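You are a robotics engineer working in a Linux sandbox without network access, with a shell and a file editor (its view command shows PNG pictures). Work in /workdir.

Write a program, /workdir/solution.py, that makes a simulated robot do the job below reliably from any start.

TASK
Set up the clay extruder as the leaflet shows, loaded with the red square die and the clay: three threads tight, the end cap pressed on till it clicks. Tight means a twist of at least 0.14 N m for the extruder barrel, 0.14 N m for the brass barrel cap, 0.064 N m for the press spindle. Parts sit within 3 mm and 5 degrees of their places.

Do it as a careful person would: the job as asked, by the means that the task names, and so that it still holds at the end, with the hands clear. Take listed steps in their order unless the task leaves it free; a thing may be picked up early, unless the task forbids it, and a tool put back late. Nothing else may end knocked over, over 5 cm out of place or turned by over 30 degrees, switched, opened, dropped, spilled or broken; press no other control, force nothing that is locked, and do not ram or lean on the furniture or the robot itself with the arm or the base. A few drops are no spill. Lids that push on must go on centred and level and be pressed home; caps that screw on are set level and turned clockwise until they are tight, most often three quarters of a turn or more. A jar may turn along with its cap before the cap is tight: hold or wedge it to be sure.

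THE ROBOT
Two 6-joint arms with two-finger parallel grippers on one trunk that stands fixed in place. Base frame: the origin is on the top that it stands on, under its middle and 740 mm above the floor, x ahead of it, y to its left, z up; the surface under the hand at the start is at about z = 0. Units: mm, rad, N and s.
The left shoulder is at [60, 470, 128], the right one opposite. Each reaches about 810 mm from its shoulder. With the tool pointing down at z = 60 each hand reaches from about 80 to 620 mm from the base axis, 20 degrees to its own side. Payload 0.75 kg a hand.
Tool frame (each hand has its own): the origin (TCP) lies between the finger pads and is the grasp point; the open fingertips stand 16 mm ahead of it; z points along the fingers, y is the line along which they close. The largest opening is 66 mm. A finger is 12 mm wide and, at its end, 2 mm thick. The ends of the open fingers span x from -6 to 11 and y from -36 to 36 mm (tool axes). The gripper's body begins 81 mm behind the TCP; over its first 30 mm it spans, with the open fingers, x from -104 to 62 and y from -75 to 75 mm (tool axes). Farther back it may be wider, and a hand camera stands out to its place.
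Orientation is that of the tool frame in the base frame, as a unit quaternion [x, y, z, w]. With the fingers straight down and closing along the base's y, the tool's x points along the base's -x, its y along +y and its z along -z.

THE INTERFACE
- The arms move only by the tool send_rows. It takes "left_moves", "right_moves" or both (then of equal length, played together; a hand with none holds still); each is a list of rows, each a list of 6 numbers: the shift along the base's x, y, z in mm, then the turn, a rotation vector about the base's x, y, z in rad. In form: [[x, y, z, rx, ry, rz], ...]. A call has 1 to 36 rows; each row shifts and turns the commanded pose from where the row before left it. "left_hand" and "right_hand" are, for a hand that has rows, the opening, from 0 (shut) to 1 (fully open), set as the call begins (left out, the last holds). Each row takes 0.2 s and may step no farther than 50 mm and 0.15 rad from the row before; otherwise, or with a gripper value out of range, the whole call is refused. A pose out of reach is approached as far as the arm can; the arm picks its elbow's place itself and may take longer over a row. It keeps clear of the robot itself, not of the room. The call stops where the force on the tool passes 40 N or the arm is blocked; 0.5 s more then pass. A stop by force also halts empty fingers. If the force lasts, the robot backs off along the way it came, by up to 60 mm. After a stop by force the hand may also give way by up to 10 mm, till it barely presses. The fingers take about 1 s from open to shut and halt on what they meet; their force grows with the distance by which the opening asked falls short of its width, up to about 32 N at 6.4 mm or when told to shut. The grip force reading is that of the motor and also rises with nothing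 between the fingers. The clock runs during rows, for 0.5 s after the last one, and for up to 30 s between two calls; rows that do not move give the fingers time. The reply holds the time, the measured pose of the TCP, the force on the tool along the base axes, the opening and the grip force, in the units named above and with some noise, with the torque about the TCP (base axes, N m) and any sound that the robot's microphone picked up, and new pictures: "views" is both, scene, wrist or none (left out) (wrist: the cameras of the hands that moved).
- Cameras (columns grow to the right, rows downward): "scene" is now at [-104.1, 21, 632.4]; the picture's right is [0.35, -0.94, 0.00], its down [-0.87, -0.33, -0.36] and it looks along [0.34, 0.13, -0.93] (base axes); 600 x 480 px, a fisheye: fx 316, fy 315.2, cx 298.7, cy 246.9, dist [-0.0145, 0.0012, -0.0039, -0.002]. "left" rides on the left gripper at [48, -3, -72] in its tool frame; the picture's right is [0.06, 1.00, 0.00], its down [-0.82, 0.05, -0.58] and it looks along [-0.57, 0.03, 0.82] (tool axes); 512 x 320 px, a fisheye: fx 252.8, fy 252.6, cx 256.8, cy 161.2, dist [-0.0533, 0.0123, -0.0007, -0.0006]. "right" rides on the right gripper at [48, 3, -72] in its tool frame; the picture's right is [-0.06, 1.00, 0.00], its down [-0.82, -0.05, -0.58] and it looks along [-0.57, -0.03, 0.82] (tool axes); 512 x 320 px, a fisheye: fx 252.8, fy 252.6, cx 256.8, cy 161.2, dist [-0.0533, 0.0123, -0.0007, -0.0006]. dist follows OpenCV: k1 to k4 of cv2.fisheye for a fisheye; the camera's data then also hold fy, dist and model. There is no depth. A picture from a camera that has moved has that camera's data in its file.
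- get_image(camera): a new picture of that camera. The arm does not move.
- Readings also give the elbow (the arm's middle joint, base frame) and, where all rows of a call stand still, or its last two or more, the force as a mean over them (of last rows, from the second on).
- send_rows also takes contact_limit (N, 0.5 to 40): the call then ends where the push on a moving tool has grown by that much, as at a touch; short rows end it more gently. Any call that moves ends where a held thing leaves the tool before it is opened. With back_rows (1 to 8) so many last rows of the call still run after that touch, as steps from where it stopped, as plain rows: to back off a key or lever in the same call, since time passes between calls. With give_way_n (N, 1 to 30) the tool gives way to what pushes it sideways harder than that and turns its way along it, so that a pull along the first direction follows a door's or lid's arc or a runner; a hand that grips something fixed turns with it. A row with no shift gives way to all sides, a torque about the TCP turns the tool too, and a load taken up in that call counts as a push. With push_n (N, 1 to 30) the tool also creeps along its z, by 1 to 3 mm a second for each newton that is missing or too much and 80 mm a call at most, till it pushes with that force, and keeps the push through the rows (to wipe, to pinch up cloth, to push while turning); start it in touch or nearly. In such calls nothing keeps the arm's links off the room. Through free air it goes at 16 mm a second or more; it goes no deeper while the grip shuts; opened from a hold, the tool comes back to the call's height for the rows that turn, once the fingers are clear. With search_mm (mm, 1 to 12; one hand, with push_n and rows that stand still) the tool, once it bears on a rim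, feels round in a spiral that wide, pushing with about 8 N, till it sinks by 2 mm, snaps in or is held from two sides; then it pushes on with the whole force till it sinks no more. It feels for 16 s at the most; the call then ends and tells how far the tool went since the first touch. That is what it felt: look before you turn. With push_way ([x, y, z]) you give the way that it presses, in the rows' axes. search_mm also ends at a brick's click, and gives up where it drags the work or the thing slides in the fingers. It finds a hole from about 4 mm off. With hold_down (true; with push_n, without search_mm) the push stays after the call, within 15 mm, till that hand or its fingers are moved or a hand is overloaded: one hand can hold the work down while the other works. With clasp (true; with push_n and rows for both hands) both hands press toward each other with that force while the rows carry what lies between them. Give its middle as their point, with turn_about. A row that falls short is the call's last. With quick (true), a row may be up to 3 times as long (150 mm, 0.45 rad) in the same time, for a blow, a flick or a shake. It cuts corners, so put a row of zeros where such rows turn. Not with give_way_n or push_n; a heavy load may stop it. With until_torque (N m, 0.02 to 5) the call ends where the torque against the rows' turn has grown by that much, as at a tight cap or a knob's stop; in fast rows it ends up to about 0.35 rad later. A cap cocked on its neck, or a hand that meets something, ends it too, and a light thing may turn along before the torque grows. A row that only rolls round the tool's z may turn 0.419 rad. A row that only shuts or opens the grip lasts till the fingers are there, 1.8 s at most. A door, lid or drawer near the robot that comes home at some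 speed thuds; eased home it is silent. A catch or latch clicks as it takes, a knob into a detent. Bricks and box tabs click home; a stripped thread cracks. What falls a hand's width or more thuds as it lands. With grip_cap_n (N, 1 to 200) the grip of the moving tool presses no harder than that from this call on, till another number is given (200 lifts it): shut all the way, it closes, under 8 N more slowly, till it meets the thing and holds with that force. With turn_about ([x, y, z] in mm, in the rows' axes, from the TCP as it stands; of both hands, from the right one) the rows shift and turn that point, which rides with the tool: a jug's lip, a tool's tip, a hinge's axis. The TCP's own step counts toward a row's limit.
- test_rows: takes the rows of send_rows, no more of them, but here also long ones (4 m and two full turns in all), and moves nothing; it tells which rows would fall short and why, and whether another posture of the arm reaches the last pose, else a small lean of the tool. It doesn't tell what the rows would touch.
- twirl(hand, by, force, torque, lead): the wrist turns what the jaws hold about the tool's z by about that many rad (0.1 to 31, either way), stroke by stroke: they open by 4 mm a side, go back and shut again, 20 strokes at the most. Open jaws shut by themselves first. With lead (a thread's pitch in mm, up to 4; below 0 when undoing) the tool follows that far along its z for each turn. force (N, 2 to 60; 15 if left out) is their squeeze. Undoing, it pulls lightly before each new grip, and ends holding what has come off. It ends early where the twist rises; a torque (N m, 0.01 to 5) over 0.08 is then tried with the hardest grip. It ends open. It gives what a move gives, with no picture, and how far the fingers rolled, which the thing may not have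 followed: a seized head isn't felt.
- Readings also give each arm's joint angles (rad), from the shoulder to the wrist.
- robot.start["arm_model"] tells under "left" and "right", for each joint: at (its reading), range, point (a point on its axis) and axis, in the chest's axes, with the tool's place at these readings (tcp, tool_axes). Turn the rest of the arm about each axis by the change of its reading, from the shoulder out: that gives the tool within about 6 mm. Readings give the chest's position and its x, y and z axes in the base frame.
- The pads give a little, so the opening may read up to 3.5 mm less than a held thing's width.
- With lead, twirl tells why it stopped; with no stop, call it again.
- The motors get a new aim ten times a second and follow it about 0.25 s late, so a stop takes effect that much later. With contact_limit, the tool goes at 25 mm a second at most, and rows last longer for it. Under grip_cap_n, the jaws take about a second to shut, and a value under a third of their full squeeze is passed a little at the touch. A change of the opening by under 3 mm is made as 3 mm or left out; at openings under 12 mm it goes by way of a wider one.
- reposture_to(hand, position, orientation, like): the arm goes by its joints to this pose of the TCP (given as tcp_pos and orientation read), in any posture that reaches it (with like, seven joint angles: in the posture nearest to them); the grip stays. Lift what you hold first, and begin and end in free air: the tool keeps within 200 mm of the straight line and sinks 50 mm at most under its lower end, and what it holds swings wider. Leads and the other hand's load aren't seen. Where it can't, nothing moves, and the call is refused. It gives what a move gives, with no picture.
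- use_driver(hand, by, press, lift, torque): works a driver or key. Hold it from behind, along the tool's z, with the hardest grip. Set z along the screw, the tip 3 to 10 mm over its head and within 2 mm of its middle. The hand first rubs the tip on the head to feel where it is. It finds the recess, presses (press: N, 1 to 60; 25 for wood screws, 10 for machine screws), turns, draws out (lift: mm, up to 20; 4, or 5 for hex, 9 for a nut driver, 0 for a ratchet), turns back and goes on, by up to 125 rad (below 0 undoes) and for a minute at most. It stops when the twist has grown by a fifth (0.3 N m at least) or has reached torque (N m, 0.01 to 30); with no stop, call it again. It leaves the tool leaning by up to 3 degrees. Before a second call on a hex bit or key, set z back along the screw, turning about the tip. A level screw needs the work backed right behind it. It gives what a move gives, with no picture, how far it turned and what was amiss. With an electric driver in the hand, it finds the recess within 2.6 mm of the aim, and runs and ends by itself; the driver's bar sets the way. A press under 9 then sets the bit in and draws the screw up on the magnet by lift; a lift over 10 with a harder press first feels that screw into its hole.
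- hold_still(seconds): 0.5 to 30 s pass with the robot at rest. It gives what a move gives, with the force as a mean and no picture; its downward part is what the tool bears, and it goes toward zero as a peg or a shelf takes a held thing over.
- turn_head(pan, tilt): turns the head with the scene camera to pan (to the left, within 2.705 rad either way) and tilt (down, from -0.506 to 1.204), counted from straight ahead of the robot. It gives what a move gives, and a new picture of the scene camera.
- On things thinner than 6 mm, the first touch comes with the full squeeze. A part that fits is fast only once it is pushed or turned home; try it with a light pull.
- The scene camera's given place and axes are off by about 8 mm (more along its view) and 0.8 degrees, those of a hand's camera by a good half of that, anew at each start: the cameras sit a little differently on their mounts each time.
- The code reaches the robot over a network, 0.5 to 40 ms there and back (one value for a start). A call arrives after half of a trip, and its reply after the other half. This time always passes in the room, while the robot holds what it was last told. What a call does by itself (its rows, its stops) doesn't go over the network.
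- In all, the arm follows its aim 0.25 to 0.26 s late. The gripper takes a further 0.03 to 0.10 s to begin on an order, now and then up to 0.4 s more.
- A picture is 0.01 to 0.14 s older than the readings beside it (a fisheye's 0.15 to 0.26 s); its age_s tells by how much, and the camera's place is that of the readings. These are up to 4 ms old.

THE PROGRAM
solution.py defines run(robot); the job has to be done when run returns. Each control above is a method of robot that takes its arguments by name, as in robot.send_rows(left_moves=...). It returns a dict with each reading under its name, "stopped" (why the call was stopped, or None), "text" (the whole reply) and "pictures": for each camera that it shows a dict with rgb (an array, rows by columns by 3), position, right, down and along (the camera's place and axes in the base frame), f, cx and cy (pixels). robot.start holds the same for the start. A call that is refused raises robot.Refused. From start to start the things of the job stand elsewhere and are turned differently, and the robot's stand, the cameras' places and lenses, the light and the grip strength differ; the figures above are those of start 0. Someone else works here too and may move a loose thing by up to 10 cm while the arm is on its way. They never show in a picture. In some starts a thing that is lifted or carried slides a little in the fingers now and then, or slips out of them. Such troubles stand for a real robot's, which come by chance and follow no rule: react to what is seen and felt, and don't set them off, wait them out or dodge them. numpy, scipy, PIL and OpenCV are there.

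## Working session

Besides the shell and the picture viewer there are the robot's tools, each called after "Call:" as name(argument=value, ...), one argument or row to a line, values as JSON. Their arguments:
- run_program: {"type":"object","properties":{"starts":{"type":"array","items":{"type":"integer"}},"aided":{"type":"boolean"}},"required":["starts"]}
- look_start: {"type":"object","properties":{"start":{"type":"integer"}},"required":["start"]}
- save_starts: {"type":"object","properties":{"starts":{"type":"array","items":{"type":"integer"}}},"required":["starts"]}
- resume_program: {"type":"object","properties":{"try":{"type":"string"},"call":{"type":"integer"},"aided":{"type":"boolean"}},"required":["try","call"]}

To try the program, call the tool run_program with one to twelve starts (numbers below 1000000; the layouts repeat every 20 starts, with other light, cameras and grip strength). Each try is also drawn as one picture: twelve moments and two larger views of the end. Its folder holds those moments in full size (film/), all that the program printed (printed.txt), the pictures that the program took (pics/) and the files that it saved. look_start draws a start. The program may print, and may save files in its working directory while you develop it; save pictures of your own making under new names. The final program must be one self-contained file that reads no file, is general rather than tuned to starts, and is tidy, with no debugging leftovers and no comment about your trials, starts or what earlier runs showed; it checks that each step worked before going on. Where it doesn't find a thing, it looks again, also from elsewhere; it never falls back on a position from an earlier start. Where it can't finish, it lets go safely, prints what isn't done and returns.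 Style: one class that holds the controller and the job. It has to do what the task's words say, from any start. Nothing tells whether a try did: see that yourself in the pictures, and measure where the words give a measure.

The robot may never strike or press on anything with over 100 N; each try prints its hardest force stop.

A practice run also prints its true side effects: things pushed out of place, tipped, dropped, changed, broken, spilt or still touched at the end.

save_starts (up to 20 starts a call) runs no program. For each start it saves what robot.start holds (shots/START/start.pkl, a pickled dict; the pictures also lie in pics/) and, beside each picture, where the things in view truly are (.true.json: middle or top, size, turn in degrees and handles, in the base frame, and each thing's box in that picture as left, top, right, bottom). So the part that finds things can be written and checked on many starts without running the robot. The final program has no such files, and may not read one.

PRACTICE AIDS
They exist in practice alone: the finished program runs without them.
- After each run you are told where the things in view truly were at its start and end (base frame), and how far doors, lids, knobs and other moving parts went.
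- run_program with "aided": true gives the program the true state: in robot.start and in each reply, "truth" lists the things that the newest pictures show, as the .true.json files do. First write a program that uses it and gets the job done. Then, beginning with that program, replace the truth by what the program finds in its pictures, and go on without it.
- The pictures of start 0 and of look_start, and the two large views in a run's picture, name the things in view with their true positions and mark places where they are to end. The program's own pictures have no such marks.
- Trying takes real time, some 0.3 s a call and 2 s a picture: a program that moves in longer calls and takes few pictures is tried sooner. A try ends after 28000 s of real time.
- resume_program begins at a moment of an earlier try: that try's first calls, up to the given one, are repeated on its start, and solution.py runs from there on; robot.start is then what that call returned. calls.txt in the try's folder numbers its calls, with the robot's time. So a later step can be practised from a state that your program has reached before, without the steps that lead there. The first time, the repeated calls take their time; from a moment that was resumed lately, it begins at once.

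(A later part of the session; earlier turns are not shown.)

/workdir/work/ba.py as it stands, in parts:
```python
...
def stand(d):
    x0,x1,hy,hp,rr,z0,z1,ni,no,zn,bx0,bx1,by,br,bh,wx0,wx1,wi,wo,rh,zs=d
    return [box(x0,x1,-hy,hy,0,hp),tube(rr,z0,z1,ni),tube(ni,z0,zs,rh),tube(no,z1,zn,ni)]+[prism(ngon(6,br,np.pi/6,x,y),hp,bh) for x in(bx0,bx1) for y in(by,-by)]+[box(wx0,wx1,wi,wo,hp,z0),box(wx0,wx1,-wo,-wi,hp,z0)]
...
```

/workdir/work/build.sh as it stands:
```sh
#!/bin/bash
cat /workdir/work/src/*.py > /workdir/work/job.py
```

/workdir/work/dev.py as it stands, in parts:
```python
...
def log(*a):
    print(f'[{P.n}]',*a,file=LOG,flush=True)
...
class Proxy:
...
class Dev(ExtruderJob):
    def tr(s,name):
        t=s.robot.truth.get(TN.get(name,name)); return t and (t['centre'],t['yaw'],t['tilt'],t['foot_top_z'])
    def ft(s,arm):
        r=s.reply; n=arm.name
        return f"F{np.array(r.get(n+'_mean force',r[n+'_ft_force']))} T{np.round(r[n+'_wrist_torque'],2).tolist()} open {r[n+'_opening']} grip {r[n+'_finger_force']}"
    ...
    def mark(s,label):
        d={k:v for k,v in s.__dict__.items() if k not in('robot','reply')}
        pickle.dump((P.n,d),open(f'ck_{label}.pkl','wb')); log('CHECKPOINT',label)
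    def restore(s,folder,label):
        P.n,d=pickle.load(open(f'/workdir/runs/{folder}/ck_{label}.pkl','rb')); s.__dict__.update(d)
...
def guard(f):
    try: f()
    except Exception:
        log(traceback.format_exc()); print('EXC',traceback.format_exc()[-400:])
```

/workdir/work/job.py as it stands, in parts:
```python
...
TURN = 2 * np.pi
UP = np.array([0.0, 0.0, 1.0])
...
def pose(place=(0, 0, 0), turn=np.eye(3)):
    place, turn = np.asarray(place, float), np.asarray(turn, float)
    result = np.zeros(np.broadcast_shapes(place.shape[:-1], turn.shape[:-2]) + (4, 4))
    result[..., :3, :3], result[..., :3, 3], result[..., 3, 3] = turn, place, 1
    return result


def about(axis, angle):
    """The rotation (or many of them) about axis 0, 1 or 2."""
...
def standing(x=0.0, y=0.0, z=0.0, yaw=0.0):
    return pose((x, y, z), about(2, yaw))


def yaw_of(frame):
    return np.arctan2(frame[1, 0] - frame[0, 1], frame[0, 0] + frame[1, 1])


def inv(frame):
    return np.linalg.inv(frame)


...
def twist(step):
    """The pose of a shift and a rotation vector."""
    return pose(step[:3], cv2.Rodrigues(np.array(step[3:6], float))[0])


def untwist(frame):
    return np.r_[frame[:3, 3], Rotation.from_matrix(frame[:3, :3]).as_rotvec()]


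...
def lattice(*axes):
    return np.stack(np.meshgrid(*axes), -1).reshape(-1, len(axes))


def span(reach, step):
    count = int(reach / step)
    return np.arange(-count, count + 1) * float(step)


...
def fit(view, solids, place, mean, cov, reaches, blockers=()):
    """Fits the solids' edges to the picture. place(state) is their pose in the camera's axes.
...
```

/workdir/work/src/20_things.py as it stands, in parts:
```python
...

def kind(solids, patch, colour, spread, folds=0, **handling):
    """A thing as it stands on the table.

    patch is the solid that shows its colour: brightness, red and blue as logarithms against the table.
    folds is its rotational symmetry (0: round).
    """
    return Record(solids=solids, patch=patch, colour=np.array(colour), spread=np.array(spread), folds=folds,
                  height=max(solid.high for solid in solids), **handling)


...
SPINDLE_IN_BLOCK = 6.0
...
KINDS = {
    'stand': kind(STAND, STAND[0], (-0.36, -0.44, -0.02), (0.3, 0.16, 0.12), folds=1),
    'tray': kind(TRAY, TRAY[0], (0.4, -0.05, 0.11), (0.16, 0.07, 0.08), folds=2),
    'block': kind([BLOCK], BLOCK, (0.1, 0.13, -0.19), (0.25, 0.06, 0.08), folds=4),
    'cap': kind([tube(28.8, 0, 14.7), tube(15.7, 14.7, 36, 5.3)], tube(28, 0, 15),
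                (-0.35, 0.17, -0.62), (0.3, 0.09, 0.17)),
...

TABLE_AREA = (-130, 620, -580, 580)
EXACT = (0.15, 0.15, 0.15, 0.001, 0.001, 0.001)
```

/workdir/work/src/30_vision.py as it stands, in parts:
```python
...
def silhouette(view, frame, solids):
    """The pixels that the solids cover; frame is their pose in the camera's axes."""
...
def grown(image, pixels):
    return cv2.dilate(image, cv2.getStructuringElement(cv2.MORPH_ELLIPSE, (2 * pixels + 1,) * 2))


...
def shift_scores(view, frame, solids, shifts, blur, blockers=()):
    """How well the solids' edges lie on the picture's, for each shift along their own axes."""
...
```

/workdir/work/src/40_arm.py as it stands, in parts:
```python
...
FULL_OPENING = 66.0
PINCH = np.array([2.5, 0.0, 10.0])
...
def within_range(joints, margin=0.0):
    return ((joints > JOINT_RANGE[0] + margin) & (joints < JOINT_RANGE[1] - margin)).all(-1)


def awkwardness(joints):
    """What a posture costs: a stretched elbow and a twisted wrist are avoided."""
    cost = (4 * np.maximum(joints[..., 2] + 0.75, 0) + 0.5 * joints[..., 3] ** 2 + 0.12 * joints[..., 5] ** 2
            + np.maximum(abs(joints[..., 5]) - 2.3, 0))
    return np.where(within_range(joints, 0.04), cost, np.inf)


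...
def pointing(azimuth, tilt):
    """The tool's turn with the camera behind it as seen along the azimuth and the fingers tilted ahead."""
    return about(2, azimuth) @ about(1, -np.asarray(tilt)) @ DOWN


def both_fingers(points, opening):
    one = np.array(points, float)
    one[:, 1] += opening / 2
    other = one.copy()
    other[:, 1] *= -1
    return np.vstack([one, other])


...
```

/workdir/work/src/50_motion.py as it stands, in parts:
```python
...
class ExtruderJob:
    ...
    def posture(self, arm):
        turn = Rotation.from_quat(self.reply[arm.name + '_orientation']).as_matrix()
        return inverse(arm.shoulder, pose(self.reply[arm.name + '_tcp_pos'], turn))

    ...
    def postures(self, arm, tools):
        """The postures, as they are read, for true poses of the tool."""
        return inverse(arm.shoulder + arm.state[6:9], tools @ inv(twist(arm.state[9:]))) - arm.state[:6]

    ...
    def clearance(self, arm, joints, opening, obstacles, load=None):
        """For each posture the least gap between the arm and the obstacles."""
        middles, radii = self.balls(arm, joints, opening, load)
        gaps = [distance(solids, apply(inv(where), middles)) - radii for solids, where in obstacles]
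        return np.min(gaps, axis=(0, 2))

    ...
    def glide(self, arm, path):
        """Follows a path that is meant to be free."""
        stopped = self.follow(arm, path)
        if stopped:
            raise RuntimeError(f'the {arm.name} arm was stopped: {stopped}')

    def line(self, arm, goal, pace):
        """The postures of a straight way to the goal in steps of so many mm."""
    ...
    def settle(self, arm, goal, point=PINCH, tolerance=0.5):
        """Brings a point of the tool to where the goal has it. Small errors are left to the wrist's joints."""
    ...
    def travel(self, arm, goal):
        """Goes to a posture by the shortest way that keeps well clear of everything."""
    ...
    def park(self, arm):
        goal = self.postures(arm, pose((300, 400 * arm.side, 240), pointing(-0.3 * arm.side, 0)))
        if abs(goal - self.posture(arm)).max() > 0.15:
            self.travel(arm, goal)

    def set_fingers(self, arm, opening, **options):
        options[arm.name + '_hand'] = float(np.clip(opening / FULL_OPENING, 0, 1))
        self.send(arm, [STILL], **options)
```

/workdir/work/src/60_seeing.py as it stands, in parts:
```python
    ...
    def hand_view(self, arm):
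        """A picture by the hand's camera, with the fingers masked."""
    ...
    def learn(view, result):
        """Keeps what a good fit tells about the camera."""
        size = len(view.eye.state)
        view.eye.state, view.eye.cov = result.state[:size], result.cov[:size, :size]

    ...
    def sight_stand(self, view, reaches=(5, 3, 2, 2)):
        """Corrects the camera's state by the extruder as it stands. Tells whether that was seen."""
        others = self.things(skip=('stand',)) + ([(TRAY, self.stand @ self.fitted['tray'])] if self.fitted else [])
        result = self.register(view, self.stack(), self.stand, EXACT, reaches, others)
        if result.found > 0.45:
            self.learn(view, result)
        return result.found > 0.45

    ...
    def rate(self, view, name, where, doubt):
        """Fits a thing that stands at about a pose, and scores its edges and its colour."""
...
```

```bash
cd /workdir/runs/010_start0; cut -c1-230 log.txt
```

```text
[1]   go l travel 11 at [299.7 399.8 241.4] err [-0.3 -0.2  1.4] dq [ 10.6  -2.1   6.4 -14.6   8.5   9.1] bias [-10.6   2.1  -6.4  14.8  -8.5  -9.1] [-0.27, 1.73, -1.69, -0.01, 1.61, 0.03]
[2]   go r travel 11 at [ 300.4 -399.9  243. ] err [0.4 0.1 3. ] dq [-13.5  -5.6  14.6  16.9  15.  -13.8] bias [ 13.5   5.6 -14.6 -17.5 -15.   13.8] [0.27, 1.73, -1.69, 0.02, 1.62, -0.03]
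[4] stand [359.8  -5. ] 1.2 true [350. -20.] leaflet [622.  51.] -3.0 ([610.0, 28.0, 133.0], -93.0, 0, [0.0, 265.0])
[4]  errs tray:[-3.   1.2] block:[ 0.8 -1.3] cap:[-0.9  1.4] wheel:[-0.8 -0.8] barrel:[-2.6  0.1] clay:[-2.7  1.5] die:[3.3 3.4] round die:[-1.7  0.8] triangle die:[-1.3  1.7] piston:[-1.4  0.3] end cap:[-0.6 -1.5] spindle:[ 0.8 -
[6]  fit 6_1 fit_mount found 0.99 seen 149 odd 2.6 moved [-5.2 -5.4  2.3] [ 0.3  0.2 -0. ]
[8]  fit 8_1 fit_mount found 0.99 seen 147 odd 0.6 moved [ 0. -0.  0.] [ 0.   0.1 -0. ]
[10]  fit 10_1 fit_mount found 0.99 seen 153 odd 0.3 moved [-0.  0. -0.] [-0. -0.  0.]
[10] mount [ 5.5 -3.  -4.7 -0.3  0.2  0.2]
[11]   go l travel 15 at [304.6  41.1 108.8] err [-2.1 -0.8 -5.3] dq [-4.6 -9.2 -2.6  0.5 -2.4 -0.3] bias [-6.  11.4 -3.7 13.6 -6.  -8.8] [-1.05, 0.9, -1.09, -0.01, 1.33, -0.01]
[12]  fit 12_1 sight_stand found 0.83 seen 483 odd 1.3 moved [-6.7 -7.6 -3. ] [1.  0.3 1.5]
[13]   go l travel 15 at [267.6 -27.   96.3] err [-1.9 -0.3 -0.5] dq [-10.6   3.9 -12.8  20.8  -8.4  -9.8] bias [ 4.6  7.4  9.1 -7.2  2.4  1. ] [-1.31, 0.68, -0.8, 0.33, 1.43, -1.54]
[14]  fit 14_1 sight_stand found 0.87 seen 505 odd 0.7 moved [-0.6 -0.5 -0.5] [-0.3 -0.1 -0. ]
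[15]   go l travel 33 at [411.4  93.6 126.3] err [ 2.4  0.  -1. ] dq [ 10.  -30.2  45.2 -17.6  43.2  -6. ] bias [ -5.4  37.5 -36.1  10.4 -40.    7. ] [-0.73, 0.75, -0.83, -0.31, 1.53, 1.49]
[16]  fit 16_1 sight_stand found 0.80 seen 417 odd 0.9 moved [ 0.5 -1.5  0.6] [-0.1  0.   0. ]
[17]   go l travel 24 at [243.   58.6 129.3] err [-1.1  2.7  2. ] dq [  0.9  27.7 -37.6   1.4 -40.1  20.3] bias [ -6.3  10.    1.5   9.    0.1 -13.2] [-1.24, 1.18, -1.5, 0.19, 0.99, -0.7]
[18]  fit 18_1 sight_stand found 0.82 seen 417 odd 1.0 moved [ 0.3  0.6 -1.1] [ 0.2  0.  -0. ]
[18] state [ 1.   0.1  0.3 -0.2 -0.5  2.5] [-1.   9.6  0.1] sd [0.4 0.3 0.5 0.2 0.3 0.4]
[19]   go l travel 14 at [299.7 397.7 245.5] err [-0.3 -2.3  5.5] dq [ -9.2   1.7  16.8   0.3  12.4 -14.4] bias [  2.9   8.2 -15.3   8.7 -12.3   1.1] [-0.35, 1.72, -1.68, 0.01, 1.62, -0.08]
[21]  fit 21_1 fit_mount found 0.99 seen 150 odd 1.1 moved [ 1.7 -2.8 -0.7] [ 0.   0.  -0.1]
[23]  fit 23_1 fit_mount found 0.99 seen 147 odd 0.5 moved [ 0.  0. -0.] [0. 0. 0.]
[25]  fit 25_1 fit_mount found 0.99 seen 152 odd 0.6 moved [ 0.   0.  -0.1] [-0. -0. -0.]
[25] mount [ 2.9  0.8  1.5 -0.  -0.   0.1]
[26]   go r travel 14 at [304.9 -63.9 112.9] err [-5.1 -1.5 -4.1] dq [  9.3   2.5 -17.7  -4.7  -3.8   1.5] bias [  4.2   3.1   3.1 -12.8 -11.2  12.3] [1.02, 0.97, -1.19, 0.01, 1.31, -0.01]
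[27]  fit 27_1 sight_stand found 0.87 seen 499 odd 1.9 moved [-13.2 -30.1  -5.4] [-1.6  3.3 -1.7]
[28]   go r travel 17 at [275.1  43.1  95.6] err [ 1.6  1.9 -2.4] dq [  5.9  -9.6   5.7 -21.6  -5.2   5.3] bias [-1.7 12.8 -2.6  8.8 -6.   7. ] [1.26, 0.6, -0.66, -0.28, 1.64, 1.86]
[29]  fit 29_1 sight_stand found 0.74 seen 514 odd 1.4 moved [ 0.7  1.6 -1.7] [0.2 0.3 0.4]
[30]   go r travel 28 at [383.  -27.4 126.7] err [-0.5  0.  -4.3] dq [ -4.1 -27.7  36.7  13.3  36.2  -2.7] bias [  2.3  40.  -39.3  -4.5 -40.    9.7] [0.98, 0.67, -0.66, -0.15, 1.66, -1.63]
[31]  fit 31_1 sight_stand found 0.82 seen 505 odd 1.5 moved [ 0.8 -1.3  0.6] [-0.2 -0.1 -0.1]
[32]   go r travel 23 at [259.4 -27.7 100.7] err [-2.4 -3.6  2.8] dq [  2.8  27.7 -35.6  -5.4 -26.7   8.5] bias [ -0.5  12.5  -3.8   1.  -13.3   1.2] [1.23, 1.06, -1.42, -0.25, 1.09, 1.14]
[33]  fit 33_1 sight_stand found 0.86 seen 494 odd 1.2 moved [-0.1 -0.5 -1.2] [-0.1  0.1 -0.1]
[33] state [ 1.5 -0.2  0.7 -2.1 -2.5  0.4] [ 5.1 12.3 -0. ] sd [0.4 0.3 0.4 0.2 0.3 0.4]
[34]   go r travel 18 at [ 301.9 -398.6  243.7] err [1.9 1.4 3.7] dq [-2.4  1.6 10.9  7.2 -1.7 -1.9] bias [  1.9  10.9 -14.7  -6.2 -11.5   3. ] [0.21, 1.77, -1.73, 0.04, 1.65, -0.07]
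[34] CHECKPOINT cal
```

```bash
cd /workdir/work/src
python3 - <<'E'
s=open('20_things.py').read()
s=s.replace("folds=0, **handling):","folds=0):").replace("height=max(solid.high for solid in solids), **handling)","height=max(solid.high for solid in solids))")
s=s.replace("TABLE_AREA =",'''
def step_of(tips, width, force, seat, depth, turns=0, behind=0.0, twist_needed=None):
    """How a part is gripped and fitted.

    tips: height of the fingertips above its foot; turns: the number of ways round to grip it (0: any);
    behind: how far behind its middle it is gripped; seat: height of its foot when fitted;
    depth: how far it travels from first touch to its seat.
    """
    return Record(tips=tips, width=width, force=force, seat=seat, depth=depth, turns=turns, behind=behind,
                  twist_needed=twist_needed)


STEPS = {
    'tray': step_of(6, 50, 20, 8, 0, turns=2, behind=44),
    'die': step_of(9, 35.5, 15, 60, 8),
    'barrel': step_of(60, 46.3, 20, 60, 8, twist_needed=0.14),
    'clay': step_of(36, 35, 5, 113, 35),
    'piston': step_of(20.5, 13, 15, 128, 20),
    'cap': step_of(19, 31.4, 20, 140, 8, twist_needed=0.14),
    'spindle': step_of(51.5, 21.4, 20, 160, 16, twist_needed=0.064),
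    'wheel': step_of(2, 52.5, 20, 225, 24, turns=8),
    'end cap': step_of(3, 19.6, 30, 239, 10),
}
TRAY_SEAT, TRAY_SLIDE = -32.6, 82.0
TABLE_AREA =''')
open('20_things.py','w').write(s)
s=open('40_arm.py').read()
s=s.replace("def both_fingers(",'''def grasp_of(step, azimuth, tilt):
    """The tool's pose in a part's axes, for one azimuth or many."""
    height = step.tips + 7.4 * np.cos(tilt) + 6.8 * np.sin(tilt)
    return pose(turn=about(2, azimuth)) @ pose((-step.behind, 0, height), pointing(0, tilt)) @ pose(-PINCH)


def raised(frames, height):
    return pose(height * UP) @ frames


def both_fingers(''')
open('40_arm.py','w').write(s)
E
cat > 70_handling.py <<'E'
    # -------- choosing grasps

    def pick_costs(self, arm, name, tools, opening, fitted=None):
        """What it costs to come down to each tool pose and to lift the part from there."""
        rise = KINDS[name].height - STEPS[name].tips + 25
        joints = np.array([self.postures(arm, raised(tools, height)) for height in (0, rise / 2, rise)])
        costs = awkwardness(joints).max(0)
        fine = np.isfinite(costs)
        if fine.any():
            obstacles = self.obstacles(arm, (name,), fitted)
            gaps = np.min([self.clearance(arm, some[fine], opening, obstacles) for some in joints], 0)
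            costs[fine] += np.where(gaps > 1, 0.04 * np.maximum(12 - gaps, 0) ** 2, np.inf)
        return costs

    def seat(self, name, yaw=0.0):
        """Where a part is to end, on the table's axes."""
        return self.stand @ pose((TRAY_SEAT * (name == 'tray'), 0, STEPS[name].seat), about(2, yaw))

    def entry(self, name):
        """The shift from a part's seat to where its fitting begins."""
        shift = (-TRAY_SLIDE, 0, 6) if name == 'tray' else (0, 0, STEPS[name].depth + 6)
        return pose(self.stand[:3, :3] @ shift)

    def seat_yaws(self, name):
        if name == 'wheel' and 'spindle' in self.fitted:
            return yaw_of(self.fitted['spindle']) + TURN / 12 + np.arange(6) * TURN / 6
        return np.linspace(0, TURN, {'tray': 2, 'die': 4}.get(name, 72), endpoint=False)

    def seat_costs(self, arm, name, grasp, yaws, fitted=None):
        """What it costs to fit a part that is held so, for each turn of the part."""
        tools = self.seat(name, yaws) @ grasp
        joints = np.array([self.postures(arm, tools), self.postures(arm, self.entry(name) @ tools)])
        costs = awkwardness(joints).max(0)
        fine = np.isfinite(costs)
        if fine.any():
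            obstacles = self.obstacles(arm, (name, 'stand')) if name != 'tray' else self.obstacles(arm, (name,))
            gaps = np.min([self.clearance(arm, some[fine], STEPS[name].width + 10, obstacles) for some in joints], 0)
            costs[fine] += np.where(gaps > 2, 0.02 * np.maximum(12 - gaps, 0) ** 2, np.inf)
        return costs

    def grasps(self, arm, name, where, fitted=None):
        """For each tilt: the grasps of a part that stands so, with their costs and openings."""
        step = STEPS[name]
        azimuths = np.linspace(0, TURN, step.turns or 24, endpoint=False)
        for tilt in TILTS:
            grasps = grasp_of(step, azimuths, tilt)
            openings = np.minimum(step.width + np.array([18, 9]), FULL_OPENING)
            costs = np.array([self.pick_costs(arm, name, where @ grasps, opening, fitted) + extra
                              for opening, extra in zip(openings, (0, 0.6))])
            yield Record(tilt=tilt, azimuths=azimuths, grasps=grasps, costs=costs.min(0) + 2.5 * tilt,
                         openings=openings[costs.argmin(0)])

    def plan(self, name, arms, where=None, fitted=None):
        """The best way to pick a part and fit it with the same grasp, or None."""
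        where = self.places[name] if where is None else where
        yaws, best = np.linspace(0, TURN, 72, endpoint=False), None
        for arm in arms:
            for options in self.grasps(arm, name, where, fitted):
                table = self.seat_costs(arm, name, grasp_of(STEPS[name], 0, options.tilt), yaws)
                turned = np.round((options.azimuths[:, None] + self.seat_yaws(name)) / TURN * 72).astype(int) % 72
                costs = options.costs + table[turned].min(1)
                if STEPS[name].twist_needed:
                    costs += 25 / max(np.isfinite(table).sum() - 8, 0.01)
                costs += 0.05 * abs(self.postures(arm, where @ options.grasps) - self.posture(arm))[:, 5]
                i = costs.argmin()
                if costs[i] < (best.cost if best else 100):
                    best = Record(arm=arm, cost=costs[i], grasp=options.grasps[i], opening=options.openings[i],
                                  tilt=options.tilt)
        return best

    # -------- picking

    def examine(self, arm, name, doubt):
        """Measures by the hand's camera where a thing stands."""
        view = self.hand_view(arm)
        self.sight_stand(view)
        subject = 'block' if name == 'spindle' else name
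        result = self.rate(view, subject, self.places[subject], doubt)
        if result.score < 0.7:
            raise RuntimeError(f'the {name} is not where it was')
        self.learn(view, result)
        self.places[subject] = standing(*result.pose[:2, 3], 0, yaw_of(result.pose))
        if name == 'spindle':
            self.places[name] = self.places['block'] @ standing(z=SPINDLE_IN_BLOCK)
        if name in ('die', 'wheel'):
            self.places[name] = self.turned_right(view, name, self.places[name], 1)
        return view

    def turned_right(self, view, name, where, part):
        """The pose turned so that one solid of the thing, its hole or its hexagon, lies on the picture's edges."""
        solids, folds = KINDS[name].solids, KINDS[name].folds
        back = inv(view.camera(view.eye.state)) @ where
        yaws = np.linspace(0, TURN / folds, 360 // folds // 3, endpoint=False)
        shifts = lattice(span(1, 0.5), span(1, 0.5), [0])
        scores = sum(np.array([shift_scores(view, back @ standing(yaw=yaw), [solid], shifts, 0.8,
                                            [(solids, back @ standing(yaw=yaw))]).max() for yaw in yaws])
                     for solid in solids if solid.kind != 'tube')
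        return where @ standing(yaw=yaws[scores.argmax()])

    def pick(self, name, choose):
        """Picks a part by the grasp that choose() gives as the part is measured ever better."""
        step, plan = STEPS[name], choose()
        arm, over = plan.arm, KINDS[name].height - step.tips + 10
        self.set_fingers(arm, FULL_OPENING)
        for height, doubt in ((over + 55, 8), (over, 3)):
            tool = self.places[name] @ plan.grasp
            stops = self.postures(arm, np.array([raised(tool, h) for h in np.linspace(height, over, 6)]))
            self.travel(arm, stops[within_range(stops).argmax()])
            self.examine(arm, name, doubt)
            plan = choose(arm)
            if plan is None:
                raise RuntimeError(f'the {name} cannot be gripped where it stands')
        tool = self.places[name] @ plan.grasp
        if norm(untwist(inv(tool) @ self.tool(arm))[3:]) > 0.15:
            self.travel(arm, self.postures(arm, raised(tool, over)))
        self.set_fingers(arm, plan.opening)
        self.settle(arm, raised(tool, over), tolerance=1.2)
        self.glide(arm, self.line(arm, raised(tool, 1.5), 6))
        self.settle(arm, tool, tolerance=0.7)
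        self.set_fingers(arm, 0, grip_cap_n=step.force)
        if not -5 < self.opening(arm) - step.width < 3:
            raise RuntimeError(f'the fingers did not close on the {name}')
        arm.held, arm.grip = name, inv(self.tool(arm)) @ self.places.pop(name)
        self.rise(arm, 45 if name == 'spindle' else 25, 6)
        return arm

    def check_grip(self, arm):
        """Measures how the part lies in the fingers. Gives the picture, with the part masked."""
        view, thing = self.hand_view(arm), KINDS[arm.held]
        middle = pose(PINCH)

        def place(state):
            return inv(arm.mount) @ middle @ twist(state) @ inv(middle) @ arm.grip

        result = fit(view, thing.solids, place, np.zeros(6), np.diag([2, 0.7, 2, 0.02, 0.08, 0.04]) ** 2, (6, 4, 3, 2, 2))
        if result.found < 0.4:
            raise RuntimeError(f'the {arm.held} is not seen in the fingers')
        arm.grip = arm.mount @ place(result.state)
        view.mask |= grown(silhouette(view, place(result.state), thing.solids), 3)
        return view

    def bring(self, arm):
        """Carries the held part to where its fitting begins. Gives the turn that it is to have there."""
        name = arm.held
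        yaws = self.seat_yaws(name)
        self.check_grip(arm)
        costs = self.seat_costs(arm, name, inv(arm.grip), yaws)
        if not np.isfinite(costs.min()):
            raise RuntimeError(f'the {name} cannot be fitted as it is held')
        yaw = yaws[costs.argmin()]
        start = self.entry(name) @ self.seat(name, yaw)
        stops = self.postures(arm, np.array([raised(start, h) for h in (30, 20, 10, 0)]) @ inv(arm.grip))
        self.travel(arm, stops[within_range(stops).argmax()])
        self.sight_stand(self.check_grip(arm))
        self.glide(arm, self.line(arm, raised(start, 1.5) @ inv(arm.grip), 6))
        for _ in range(2):
            self.sight_stand(self.check_grip(arm))
            self.settle(arm, start @ inv(arm.grip), arm.grip[:3, 3], 0.4)
        return yaw

E
sed -i 's/^TRAY_SEAT, TRAY_SLIDE/TILTS = (0.0, 0.13, 0.26, 0.39, 0.52)\nTRAY_SEAT, TRAY_SLIDE/' 20_things.py
../build.sh
cat > /workdir/solution.py <<'E'
import sys; sys.path.insert(0,'/workdir/work')
from dev import *
def run(robot):
    j=Dev(Proxy(robot)); j.restore('010_start0','cal')
    def go():
        for n in STEPS:
            t0=time.time(); p=j.plan(n,j.arms); log('plan',n,p and (p.arm.name,round(p.cost,2),p.tilt,p.opening),round(time.time()-t0,2))
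        name='tray'
        arm=j.pick(name,lambda arm=None:j.plan(name,[arm] if arm else j.arms)); log(j.ft(arm))
        yaw=j.bring(arm); log(j.ft(arm),j.tr(name))
        j.yaw=yaw; j.mark('tray')
        for x in (60,40,20,5,-3,-6):
            goal=pose(j.stand[:3,:3]@[-x,0,3])@j.seat(name,yaw)@inv(arm.grip)
            j.glide(arm,j.line(arm,goal,5)); 
            if x>0: j.settle(arm,goal,tolerance=.7)
            j.sight_stand(j.check_grip(arm)); log(j.ft(arm),j.tr(name),(inv(j.stand)@j.tool(arm)@arm.grip)[:3,3])
        j.set_fingers(arm,60); arm.held=None; j.fitted['tray']=standing(TRAY_SEAT,0,8); j.rise(arm,60); j.sight_stand(j.hand_view(arm)); log(j.tr(name))
        j.park(arm); j.mark('traydone')
        name='die'
        arm=j.pick(name,lambda arm=None:j.plan(name,[arm] if arm else j.arms)); log(j.ft(arm))
        j.yaw=j.bring(arm); log(j.ft(arm),j.tr(name)); j.mark('die')
    guard(go)
E
```

```text
(no output)
```

Call:
resume_program(
  try="runs/010_start0",
  call=34,
  aided=true,
)

```text
start 0: the program ran to its end; ended at 149 s after 50 calls; force stops 0; side effects: none; picture: runs/011_start0/film.png
truly, at the start (base frame, mm): catch tray middle [354.0, 218.0, 9.0], turned -155.0 degrees; square die middle [488.0, 328.0, 9.0], turned -71.0 degrees; terracotta clay roll middle [33.0, 147.0, 25.0], turned 127.0 degrees; piston middle [124.0, 51.0, 16.0], turned -53.0 degrees; hand wheel middle [221.0, -119.0, 7.0], turned -129.0 degrees; extruder barrel middle [344.0, 399.0, 44.0], turned 6.0 degrees; brass barrel cap middle [275.0, 95.0, 18.0], turned 75.0 degrees; press spindle middle [322.0, -168.0, 51.0], turned -82.0 degrees; end cap middle [205.0, -241.0, 8.0], turned 87.0 degrees; spindle block middle [322.0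, -168.0, 16.0], turned -82.0 degrees; round die middle [250.0, 180.0, 9.0], turned -90.0 degrees; triangle die middle [250.0, 320.0, 9.0], turned -90.0 degrees; leaflet middle [610.0, 28.0, 133.0], turned -93.0 degrees
truly, at the end (base frame, mm): catch tray middle [319.0, -19.0, 17.0], turned -91.0 degrees; square die middle [486.0, 411.0, 9.0], turned -69.0 degrees; terracotta clay roll middle [33.0, 147.0, 25.0], turned 127.0 degrees; piston middle [124.0, 51.0, 16.0], turned -53.0 degrees; hand wheel middle [221.0, -119.0, 7.0], turned -129.0 degrees; extruder barrel middle [344.0, 399.0, 44.0], turned 6.0 degrees; brass barrel cap middle [275.0, 95.0, 18.0], turned 75.0 degrees; press spindle middle [322.0, -168.0, 51.0], turned -82.0 degrees; end cap middle [205.0, -241.0, 8.0], turned 87.0 degrees; triangle die middle [250.0, 320.0, 9.0], turned -90.0 degrees; celadon glaze jar middle [710.0, 480.0, 43.0], turned -110.0 degrees; round die middle [250.0, 180.0, 9.0], turned -90.0 degrees; leaflet middle [610.0, 28.0, 133.0], turned -93.0 degrees; spindle block middle [322.0, -168.0, 16.0], turned -82.0 degrees
EXC  File "solution.py", line 20, in go
    arm=j.pick(name,lambda arm=None:j.plan(name,[arm] if arm else j.arms)); log(j.ft(arm))
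  File "/workdir/work/job.py", line 1064, in pick
    self.examine(arm, name, doubt)
    ~~~~~~~~~~~~^^^^^^^^^^^^^^^^^^
  File "/workdir/work/job.py", line 1035, in examine
    raise RuntimeError(f'the {name} is not where it was')
RuntimeError: the die is not where it was
```

```bash
cd /workdir/runs/011_start0; sed 's/ dq .*//' log.txt | cut -c1-200 | head -90; wc -l /workdir/work/job.py
```

```text
[34] plan tray ('left', np.float64(1.02), 0.0, np.float64(66.0)) 0.26
[34] plan die ('left', np.float64(0.73), 0.13, np.float64(53.5)) 0.21
[34] plan barrel ('left', np.float64(1.97), 0.26, np.float64(64.3)) 0.26
[34] plan clay ('right', np.float64(0.98), 0.39, np.float64(53.0)) 0.27
[34] plan piston ('right', np.float64(0.66), 0.26, np.float64(31.0)) 0.38
[34] plan cap ('right', np.float64(1.95), 0.39, np.float64(49.4)) 0.27
[34] plan spindle ('right', np.float64(2.46), 0.39, np.float64(39.4)) 0.18
[34] plan wheel ('right', np.float64(1.27), 0.39, np.float64(66.0)) 0.16
[34] plan end cap ('right', np.float64(1.28), 0.39, np.float64(37.6)) 0.18
[36]   go l travel 8 at [339.9 274.1  99.5] err [ 3.2  3.  -0.9]
[37]  fit 37_1 sight_stand found 0.72 seen 220 odd 0.7 moved [ 0.4 -0.7  0.8] [-0.1  0.1 -0. ]
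[37]  fit 37_2 rate found 0.85 seen 232 odd 0.6 moved [ 2.4  3.5 -0.1] [-0.  -0.  -1.4]
[38]   go l travel 2 at [340.1 270.7  48.4] err [-1.6 -0.3  3. ]
[39]  fit 39_1 sight_stand found 0.78 seen 108 odd 1.1 moved [ 0.2 -0.6  1. ] [-0.1  0.1 -0. ]
[39]  fit 39_2 rate found 0.85 seen 283 odd 0.1 moved [-0.1  0.2  0. ] [0.  0.  0.1]
[41]   go l settle 1 at [340.4 271.2  44.6] err [-1.3  0.  -0.8]
[42]   go l settle 1 at [340.8 271.2  44.7] err [-1.   0.  -0.7]
[43]   go l pick 4 at [342.8 272.   26.7] err [1.1 0.7 1.8]
[44]   go l settle 1 at [341.4 270.9  22.7] err [-0.4 -0.3 -0.8]
[46]   go l rise 5 at [340.4 270.7  44.1] err [-0.1 -0.2 -1.8]
[46] F[ 0.1  0.6 -3. ] T[-0.06, -0.12, -0.01] open 49.1 grip 18.3
[47]  fit 47_1 check_grip found 0.53 seen 243 odd 1.5 moved [ 1.  -1.  -0.5] [ 0.   2.  -0.3]
[48]   go l travel 24 at [203.6  -9.7  63.1] err [ 1.9 -0.8 -0.8]
[49]  fit 49_1 check_grip found 0.60 seen 241 odd 0.6 moved [0.5 0.2 0.5] [-0.2 -0.5  0.6]
[49]  fit 49_2 sight_stand found 0.83 seen 168 odd 1.0 moved [0.7 0.5 0.4] [ 0.1 -0.1  0. ]
[50]   go l bring 5 at [200.7  -8.6  37.6] err [-0.8  0.1  2.3]
[51]  fit 51_1 check_grip found 0.59 seen 243 odd 0.1 moved [-0.1  0.  -0. ] [0.1 0.2 0.1]
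[51]  fit 51_2 sight_stand found 0.78 seen 146 odd 0.9 moved [-0.1 -0.2 -0.5] [-0.   0.2 -0.1]
[52]   go l settle 1 at [201.7  -8.7  32.9] err [ 0.2 -0.1 -0.6]
[53]  fit 53_1 check_grip found 0.59 seen 243 odd 0.1 moved [-0. -0.  0.] [-0.  0.  0.]
[53]  fit 53_2 sight_stand found 0.73 seen 139 odd 0.3 moved [ 0.   0.1 -0.1] [-0.  0.  0.]
[53] F[ 0.3 -1.1  1.5] T[0.07, 0.08, 0.02] open 49.1 grip 17.3 ([235.0, -20.0, 22.0], -90.0, 2, [11.0, 33.0])
[53] CHECKPOINT tray
[54]   go l go 5 at [223.   -5.7  29.1] err [-0.5  2.4 -1.4]
[55]   go l settle 1 at [224.1  -8.6  30.5] err [ 0.5 -0.6 -0.1]
[56]   go l settle 1 at [223.7  -8.9  30.4] err [ 0.1 -0.8 -0.1]
[57]   go l settle 1 at [223.8  -8.9  30.3] err [ 0.2 -0.8 -0.1]
[58]   go l settle 1 at [224.2  -7.4  30.2] err [ 0.5  0.7 -0.1]
[59]   go l settle 1 at [223.1  -8.4  30.3] err [-0.6 -0.3  0.1]
[60]  fit 60_1 check_grip found 0.65 seen 244 odd 0.8 moved [ 1.2 -0.   0.2] [ 0.  -1.5 -0.1]
[60]  fit 60_2 sight_stand found 0.77 seen 125 odd 0.5 moved [-0.1  0.   0.1] [ 0.   0.1 -0. ]
[60] F[-1.1  3.5  0.1] T[0.11, 0.06, 0.01] open 49.1 grip 17.9 ([257.0, -20.0, 19.0], -90.0, 1, [9.0, 29.0]) [-91.7  -0.6  10.4]
[61]   go l go 4 at [241.4  -8.1  31.3] err [-1.4 -0.4 -0.2]
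[62]   go l settle 1 at [243.5  -7.7  31.2] err [ 0.6  0.  -0.1]
[63]  fit 63_1 check_grip found 0.70 seen 245 odd 0.2 moved [ 0.3 -0.  -0.1] [ 0.  -0.2 -0. ]
[63]  fit 63_2 sight_stand found 0.90 seen 146 odd 0.5 moved [ 0.1 -0.2 -0. ] [-0.   0.1 -0.1]
[63] F[-1.6  3.8 -0.5] T[-0.11, 0.06, 0.03] open 49.1 grip 17.8 ([276.0, -20.0, 19.0], -90.0, 1, [9.0, 29.0]) [-71.9   0.   10.2]
[64]   go l go 4 at [262.7  -7.3  31.8] err [0. 0. 0.]
[65]  fit 65_1 check_grip found 0.52 seen 241 odd 1.3 moved [ 0.3 -1.4 -3.2] [-0.3  1.6 -1.4]
[65]  fit 65_2 sight_stand found 0.77 seen 292 odd 1.0 moved [-0.2  0.2  0.2] [ 0.  -0.   0.1]
[65] F[-2.5  5.8 -0.5] T[-0.12, 0.0, 0.04] open 49.1 grip 18.2 ([296.0, -20.0, 20.0], -90.0, 0, [11.0, 29.0]) [-51.9  -1.5   7.9]
[66]   go l go 3 at [274.2  -7.5  33.3] err [-2.5 -0.7 -0.5]
[67]   go l settle 1 at [277.3  -8.5  33. ] err [ 0.6 -1.7 -0.3]
[68]   go l settle 1 at [277.4  -8.5  32.9] err [ 0.7 -1.7 -0.1]
[69]   go l settle 1 at [276.4  -6.   33.1] err [-0.3  0.8 -0.6]
[70]   go l settle 1 at [276.6  -6.8  33.1] err [-0.  -0.  -0.7]
[71]  fit 71_1 check_grip found 0.56 seen 244 odd 0.3 moved [0.3 0.1 0.6] [-0.2 -0.9  0.2]
[71]  fit 71_2 sight_stand found 0.83 seen 382 odd 0.7 moved [-0.1 -0.   0.1] [ 0.  -0.1  0.1]
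[71] F[ 3.6 -9.8 -1.9] T[0.04, 0.11, -0.42] open 49.1 grip 17.8 ([310.0, -19.0, 22.0], -90.0, 1, [12.0, 33.0]) [-37.4  -0.5  11.1]
[72]   go l go 2 at [279.1  -9.3  36.4] err [-5.7 -2.7  2.5]
[73]  fit 73_1 check_grip found 0.54 seen 235 odd 0.9 moved [-0.6 -0.9 -2.8] [-0.2  3.2 -1. ]
[73]  fit 73_2 sight_stand found 0.86 seen 447 odd 0.8 moved [ 0.1 -0.   0.3] [ 0.  -0.1  0. ]
[73] F[-3.6  4.  -0.2] T[-0.12, -0.03, -0.24] open 49.1 grip 17.6 ([312.0, -21.0, 24.0], -88.0, 0, [15.0, 34.0]) [-36.   -2.9  10.3]
[74]   go l go 2 at [285.   -8.3  32.1] err [-2.  -1.8 -1.9]
[75]  fit 75_1 check_grip found 0.49 seen 237 odd 0.8 moved [-1.2 -0.3 -0.2] [-0.3  0.3  0.2]
[75]  fit 75_2 sight_stand found 0.82 seen 460 odd 0.7 moved [-0.1  0.1  0.1] [ 0.  -0.1  0. ]
[75] F[  2.2 -10.1  -1. ] T[0.05, 0.17, -0.34] open 49.1 grip 17.7 ([319.0, -20.0, 23.0], -88.0, 3, [10.0, 36.0]) [-29.8  -2.5   8.8]
[77]   go l rise 5 at [295.2  -1.4  87.9] err [-0.6  1.5 -4.3]
[78]  fit 78_1 sight_stand found 0.79 seen 557 odd 1.3 moved [-0.7 -0.3 -0.4] [-0.1  0.1 -0.1]
[78] ([319.0, -19.0, 17.0], -91.0, 0, [8.0, 26.0])
[79]   go l travel 20 at [289.5 397.9 244. ] err [-10.5  -2.1   4. ]
[79] CHECKPOINT traydone
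[81]   go l travel 10 at [489.1 355.1  93.3] err [-5.2  6.6 -8.1]
[82]  fit 82_1 sight_stand found 0.76 seen 7 odd 0.8 moved [ 0.3 -0.7  1.7] [-0.2  0.1  0. ]
[82]  fit 82_2 rate found 0.71 seen 84 odd 0.8 moved [-2.7 -2.3  0.3] [-0.  -0.1  1.2]
[83]   go l travel 2 at [491.9 346.9  48.3] err [0.3 0.7 1.8]
[84]  fit 84_1 sight_stand found 0.00 seen 0 odd 0.0 moved [ 0. -0.  0.] [ 0.  0. -0.]
[84]  fit 84_2 rate found 0.01 seen 109 odd 1.0 moved [ 0.7  3.2 -0. ] [-0. -0. -0.]
[84] Traceback (most recent call last):
  File "/workdir/work/dev.py", line 73, in guard
    try: f()
         ~^^
  File "solution.py", line 20, in go
    arm=j.pick(name,lambda arm=None:j.plan(name,[arm] if arm else j.arms)); log(j.ft(arm))
  File "/workdir/work/job.py", line 1064, in pick
    self.examine(arm, name, doubt)
    ~~~~~~~~~~~~^^^^^^^^^^^^^^^^^^
  File "/workdir/work/job.py", line 1035, in examine
    raise RuntimeError(f'the {name} is not where it was')
RuntimeError: the die is not where it was
1115 /workdir/work/job.py
```

```bash
cd /workdir; wc -l work/src/*; cat > work/mont.py <<'E'
import sys,cv2,numpy as np
# mont.py folder cols crop(x0,y0,x1,y1) names...
d=sys.argv[1]; cols=int(sys.argv[2]); x0,y0,x1,y1=map(int,sys.argv[3].split(','))
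ims=[]
for n in sys.argv[4:]:
    if '.' not in n: a,b=n.split('_'); n=f'o{int(a):04d}_{b}.jpg'
    im=cv2.imread(f'/workdir/runs/{d}/{n}')
    if im.shape[1]<700: im=cv2.resize(im,None,fx=2,fy=2,interpolation=cv2.INTER_CUBIC)
    im=im[y0:y1,x0:x1].copy(); cv2.putText(im,n,(4,16),0,.55,(0,255,255),1); ims.append(im)
while len(ims)%cols: ims.append(0*ims[0])
cv2.imwrite('/workdir/work/a.png',np.vstack([np.hstack(ims[i:i+cols]) for i in range(0,len(ims),cols)]))
E
python3 work/mont.py 011_start0 2 200,0,860,520 39_2 51_1 75_1 82_2
```

```text
   75 work/src/00_geometry.py
  119 work/src/10_shapes.py
   73 work/src/20_things.py
  194 work/src/30_vision.py
  111 work/src/40_arm.py
  217 work/src/50_motion.py
  166 work/src/60_seeing.py
  160 work/src/70_handling.py
 1115 total
```

View /workdir/work/a.png

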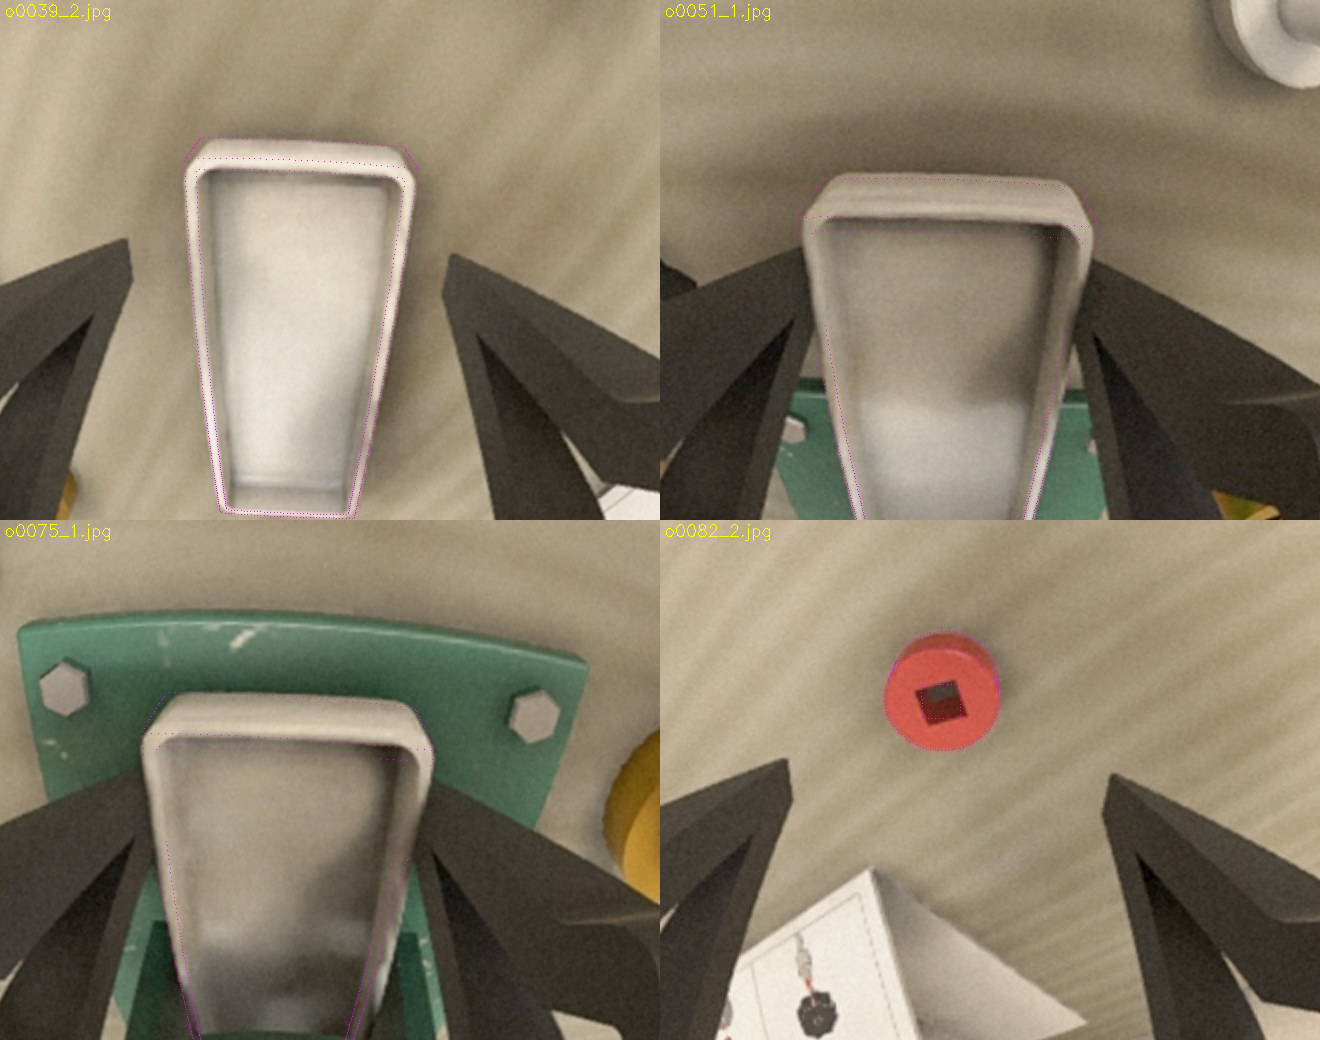

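```bash
cd /workdir; ls runs/011_start0/pics | head -30 | tr '\n' ' '; cat runs/011_start0/pics/$(ls runs/011_start0/pics | grep json | sed -n 5p) | head -c 600; python3 - <<'E'
import cv2,glob,numpy as np
fs=sorted(glob.glob('/workdir/runs/011_start0/pics/*left.png')); print(len(fs),fs[-20:][:3])
E
```

```text
051_left.json 051_left.png 053_left.json 053_left.png 063_left.json 063_left.png 066_left.json 066_left.png 068_left.json 068_left.png 070_left.json 070_left.png 078_left.json 078_left.png 082_left.json 082_left.png 084_left.json 084_left.png 091_left.json 091_left.png 093_left.json 093_left.png 096_left.json 096_left.png 099_left.json 099_left.png 104_left.json 104_left.png 106_left.json 106_left.png {"position": [144.2, -22.9, 104.3], "right": [-0.0965, 0.9953, 0.0086], "down": [0.7993, 0.0724, 0.5965], "along": [0.5931, 0.0646, -0.8026], "f": 252.8, "cx": 256.8, "cy": 161.2, "fy": 252.6, "dist": [-0.0533, 0.0123, -0.0007, -0.0006], "model": "fisheye", "age_s": 0.211}15 ['/workdir/runs/011_start0/pics/051_left.png', '/workdir/runs/011_start0/pics/053_left.png', '/workdir/runs/011_start0/pics/063_left.png']
```

View /workdir/runs/011_start0/film.png

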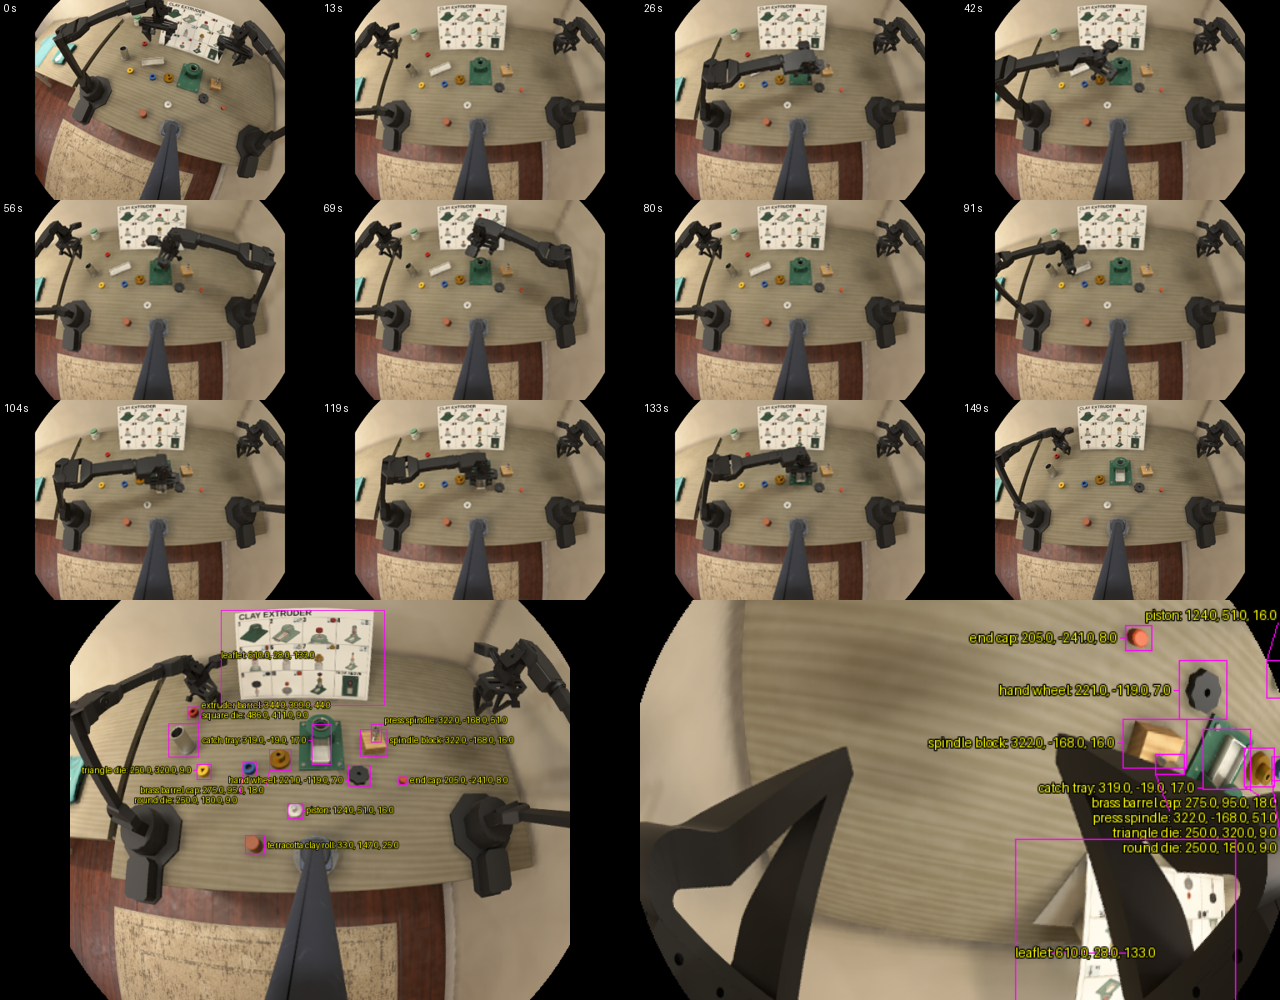

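```bash
cd /workdir; python3 - <<'E'
import cv2,numpy as np
ims=[]
for n in ('o0016_1','o0031_1','o0014_1','o0029_1'):
    im=cv2.imread(f'runs/010_start0/{n}.jpg'); im=im[0:480,250:770]; ims.append(cv2.resize((255*(im/255.)**.7).astype(np.uint8),None,fx=1.3,fy=1.3,interpolation=cv2.INTER_CUBIC))
cv2.imwrite('work/a.png',np.vstack([np.hstack(ims[:2]),np.hstack(ims[2:])]))
E
```

```text
(no output)
```

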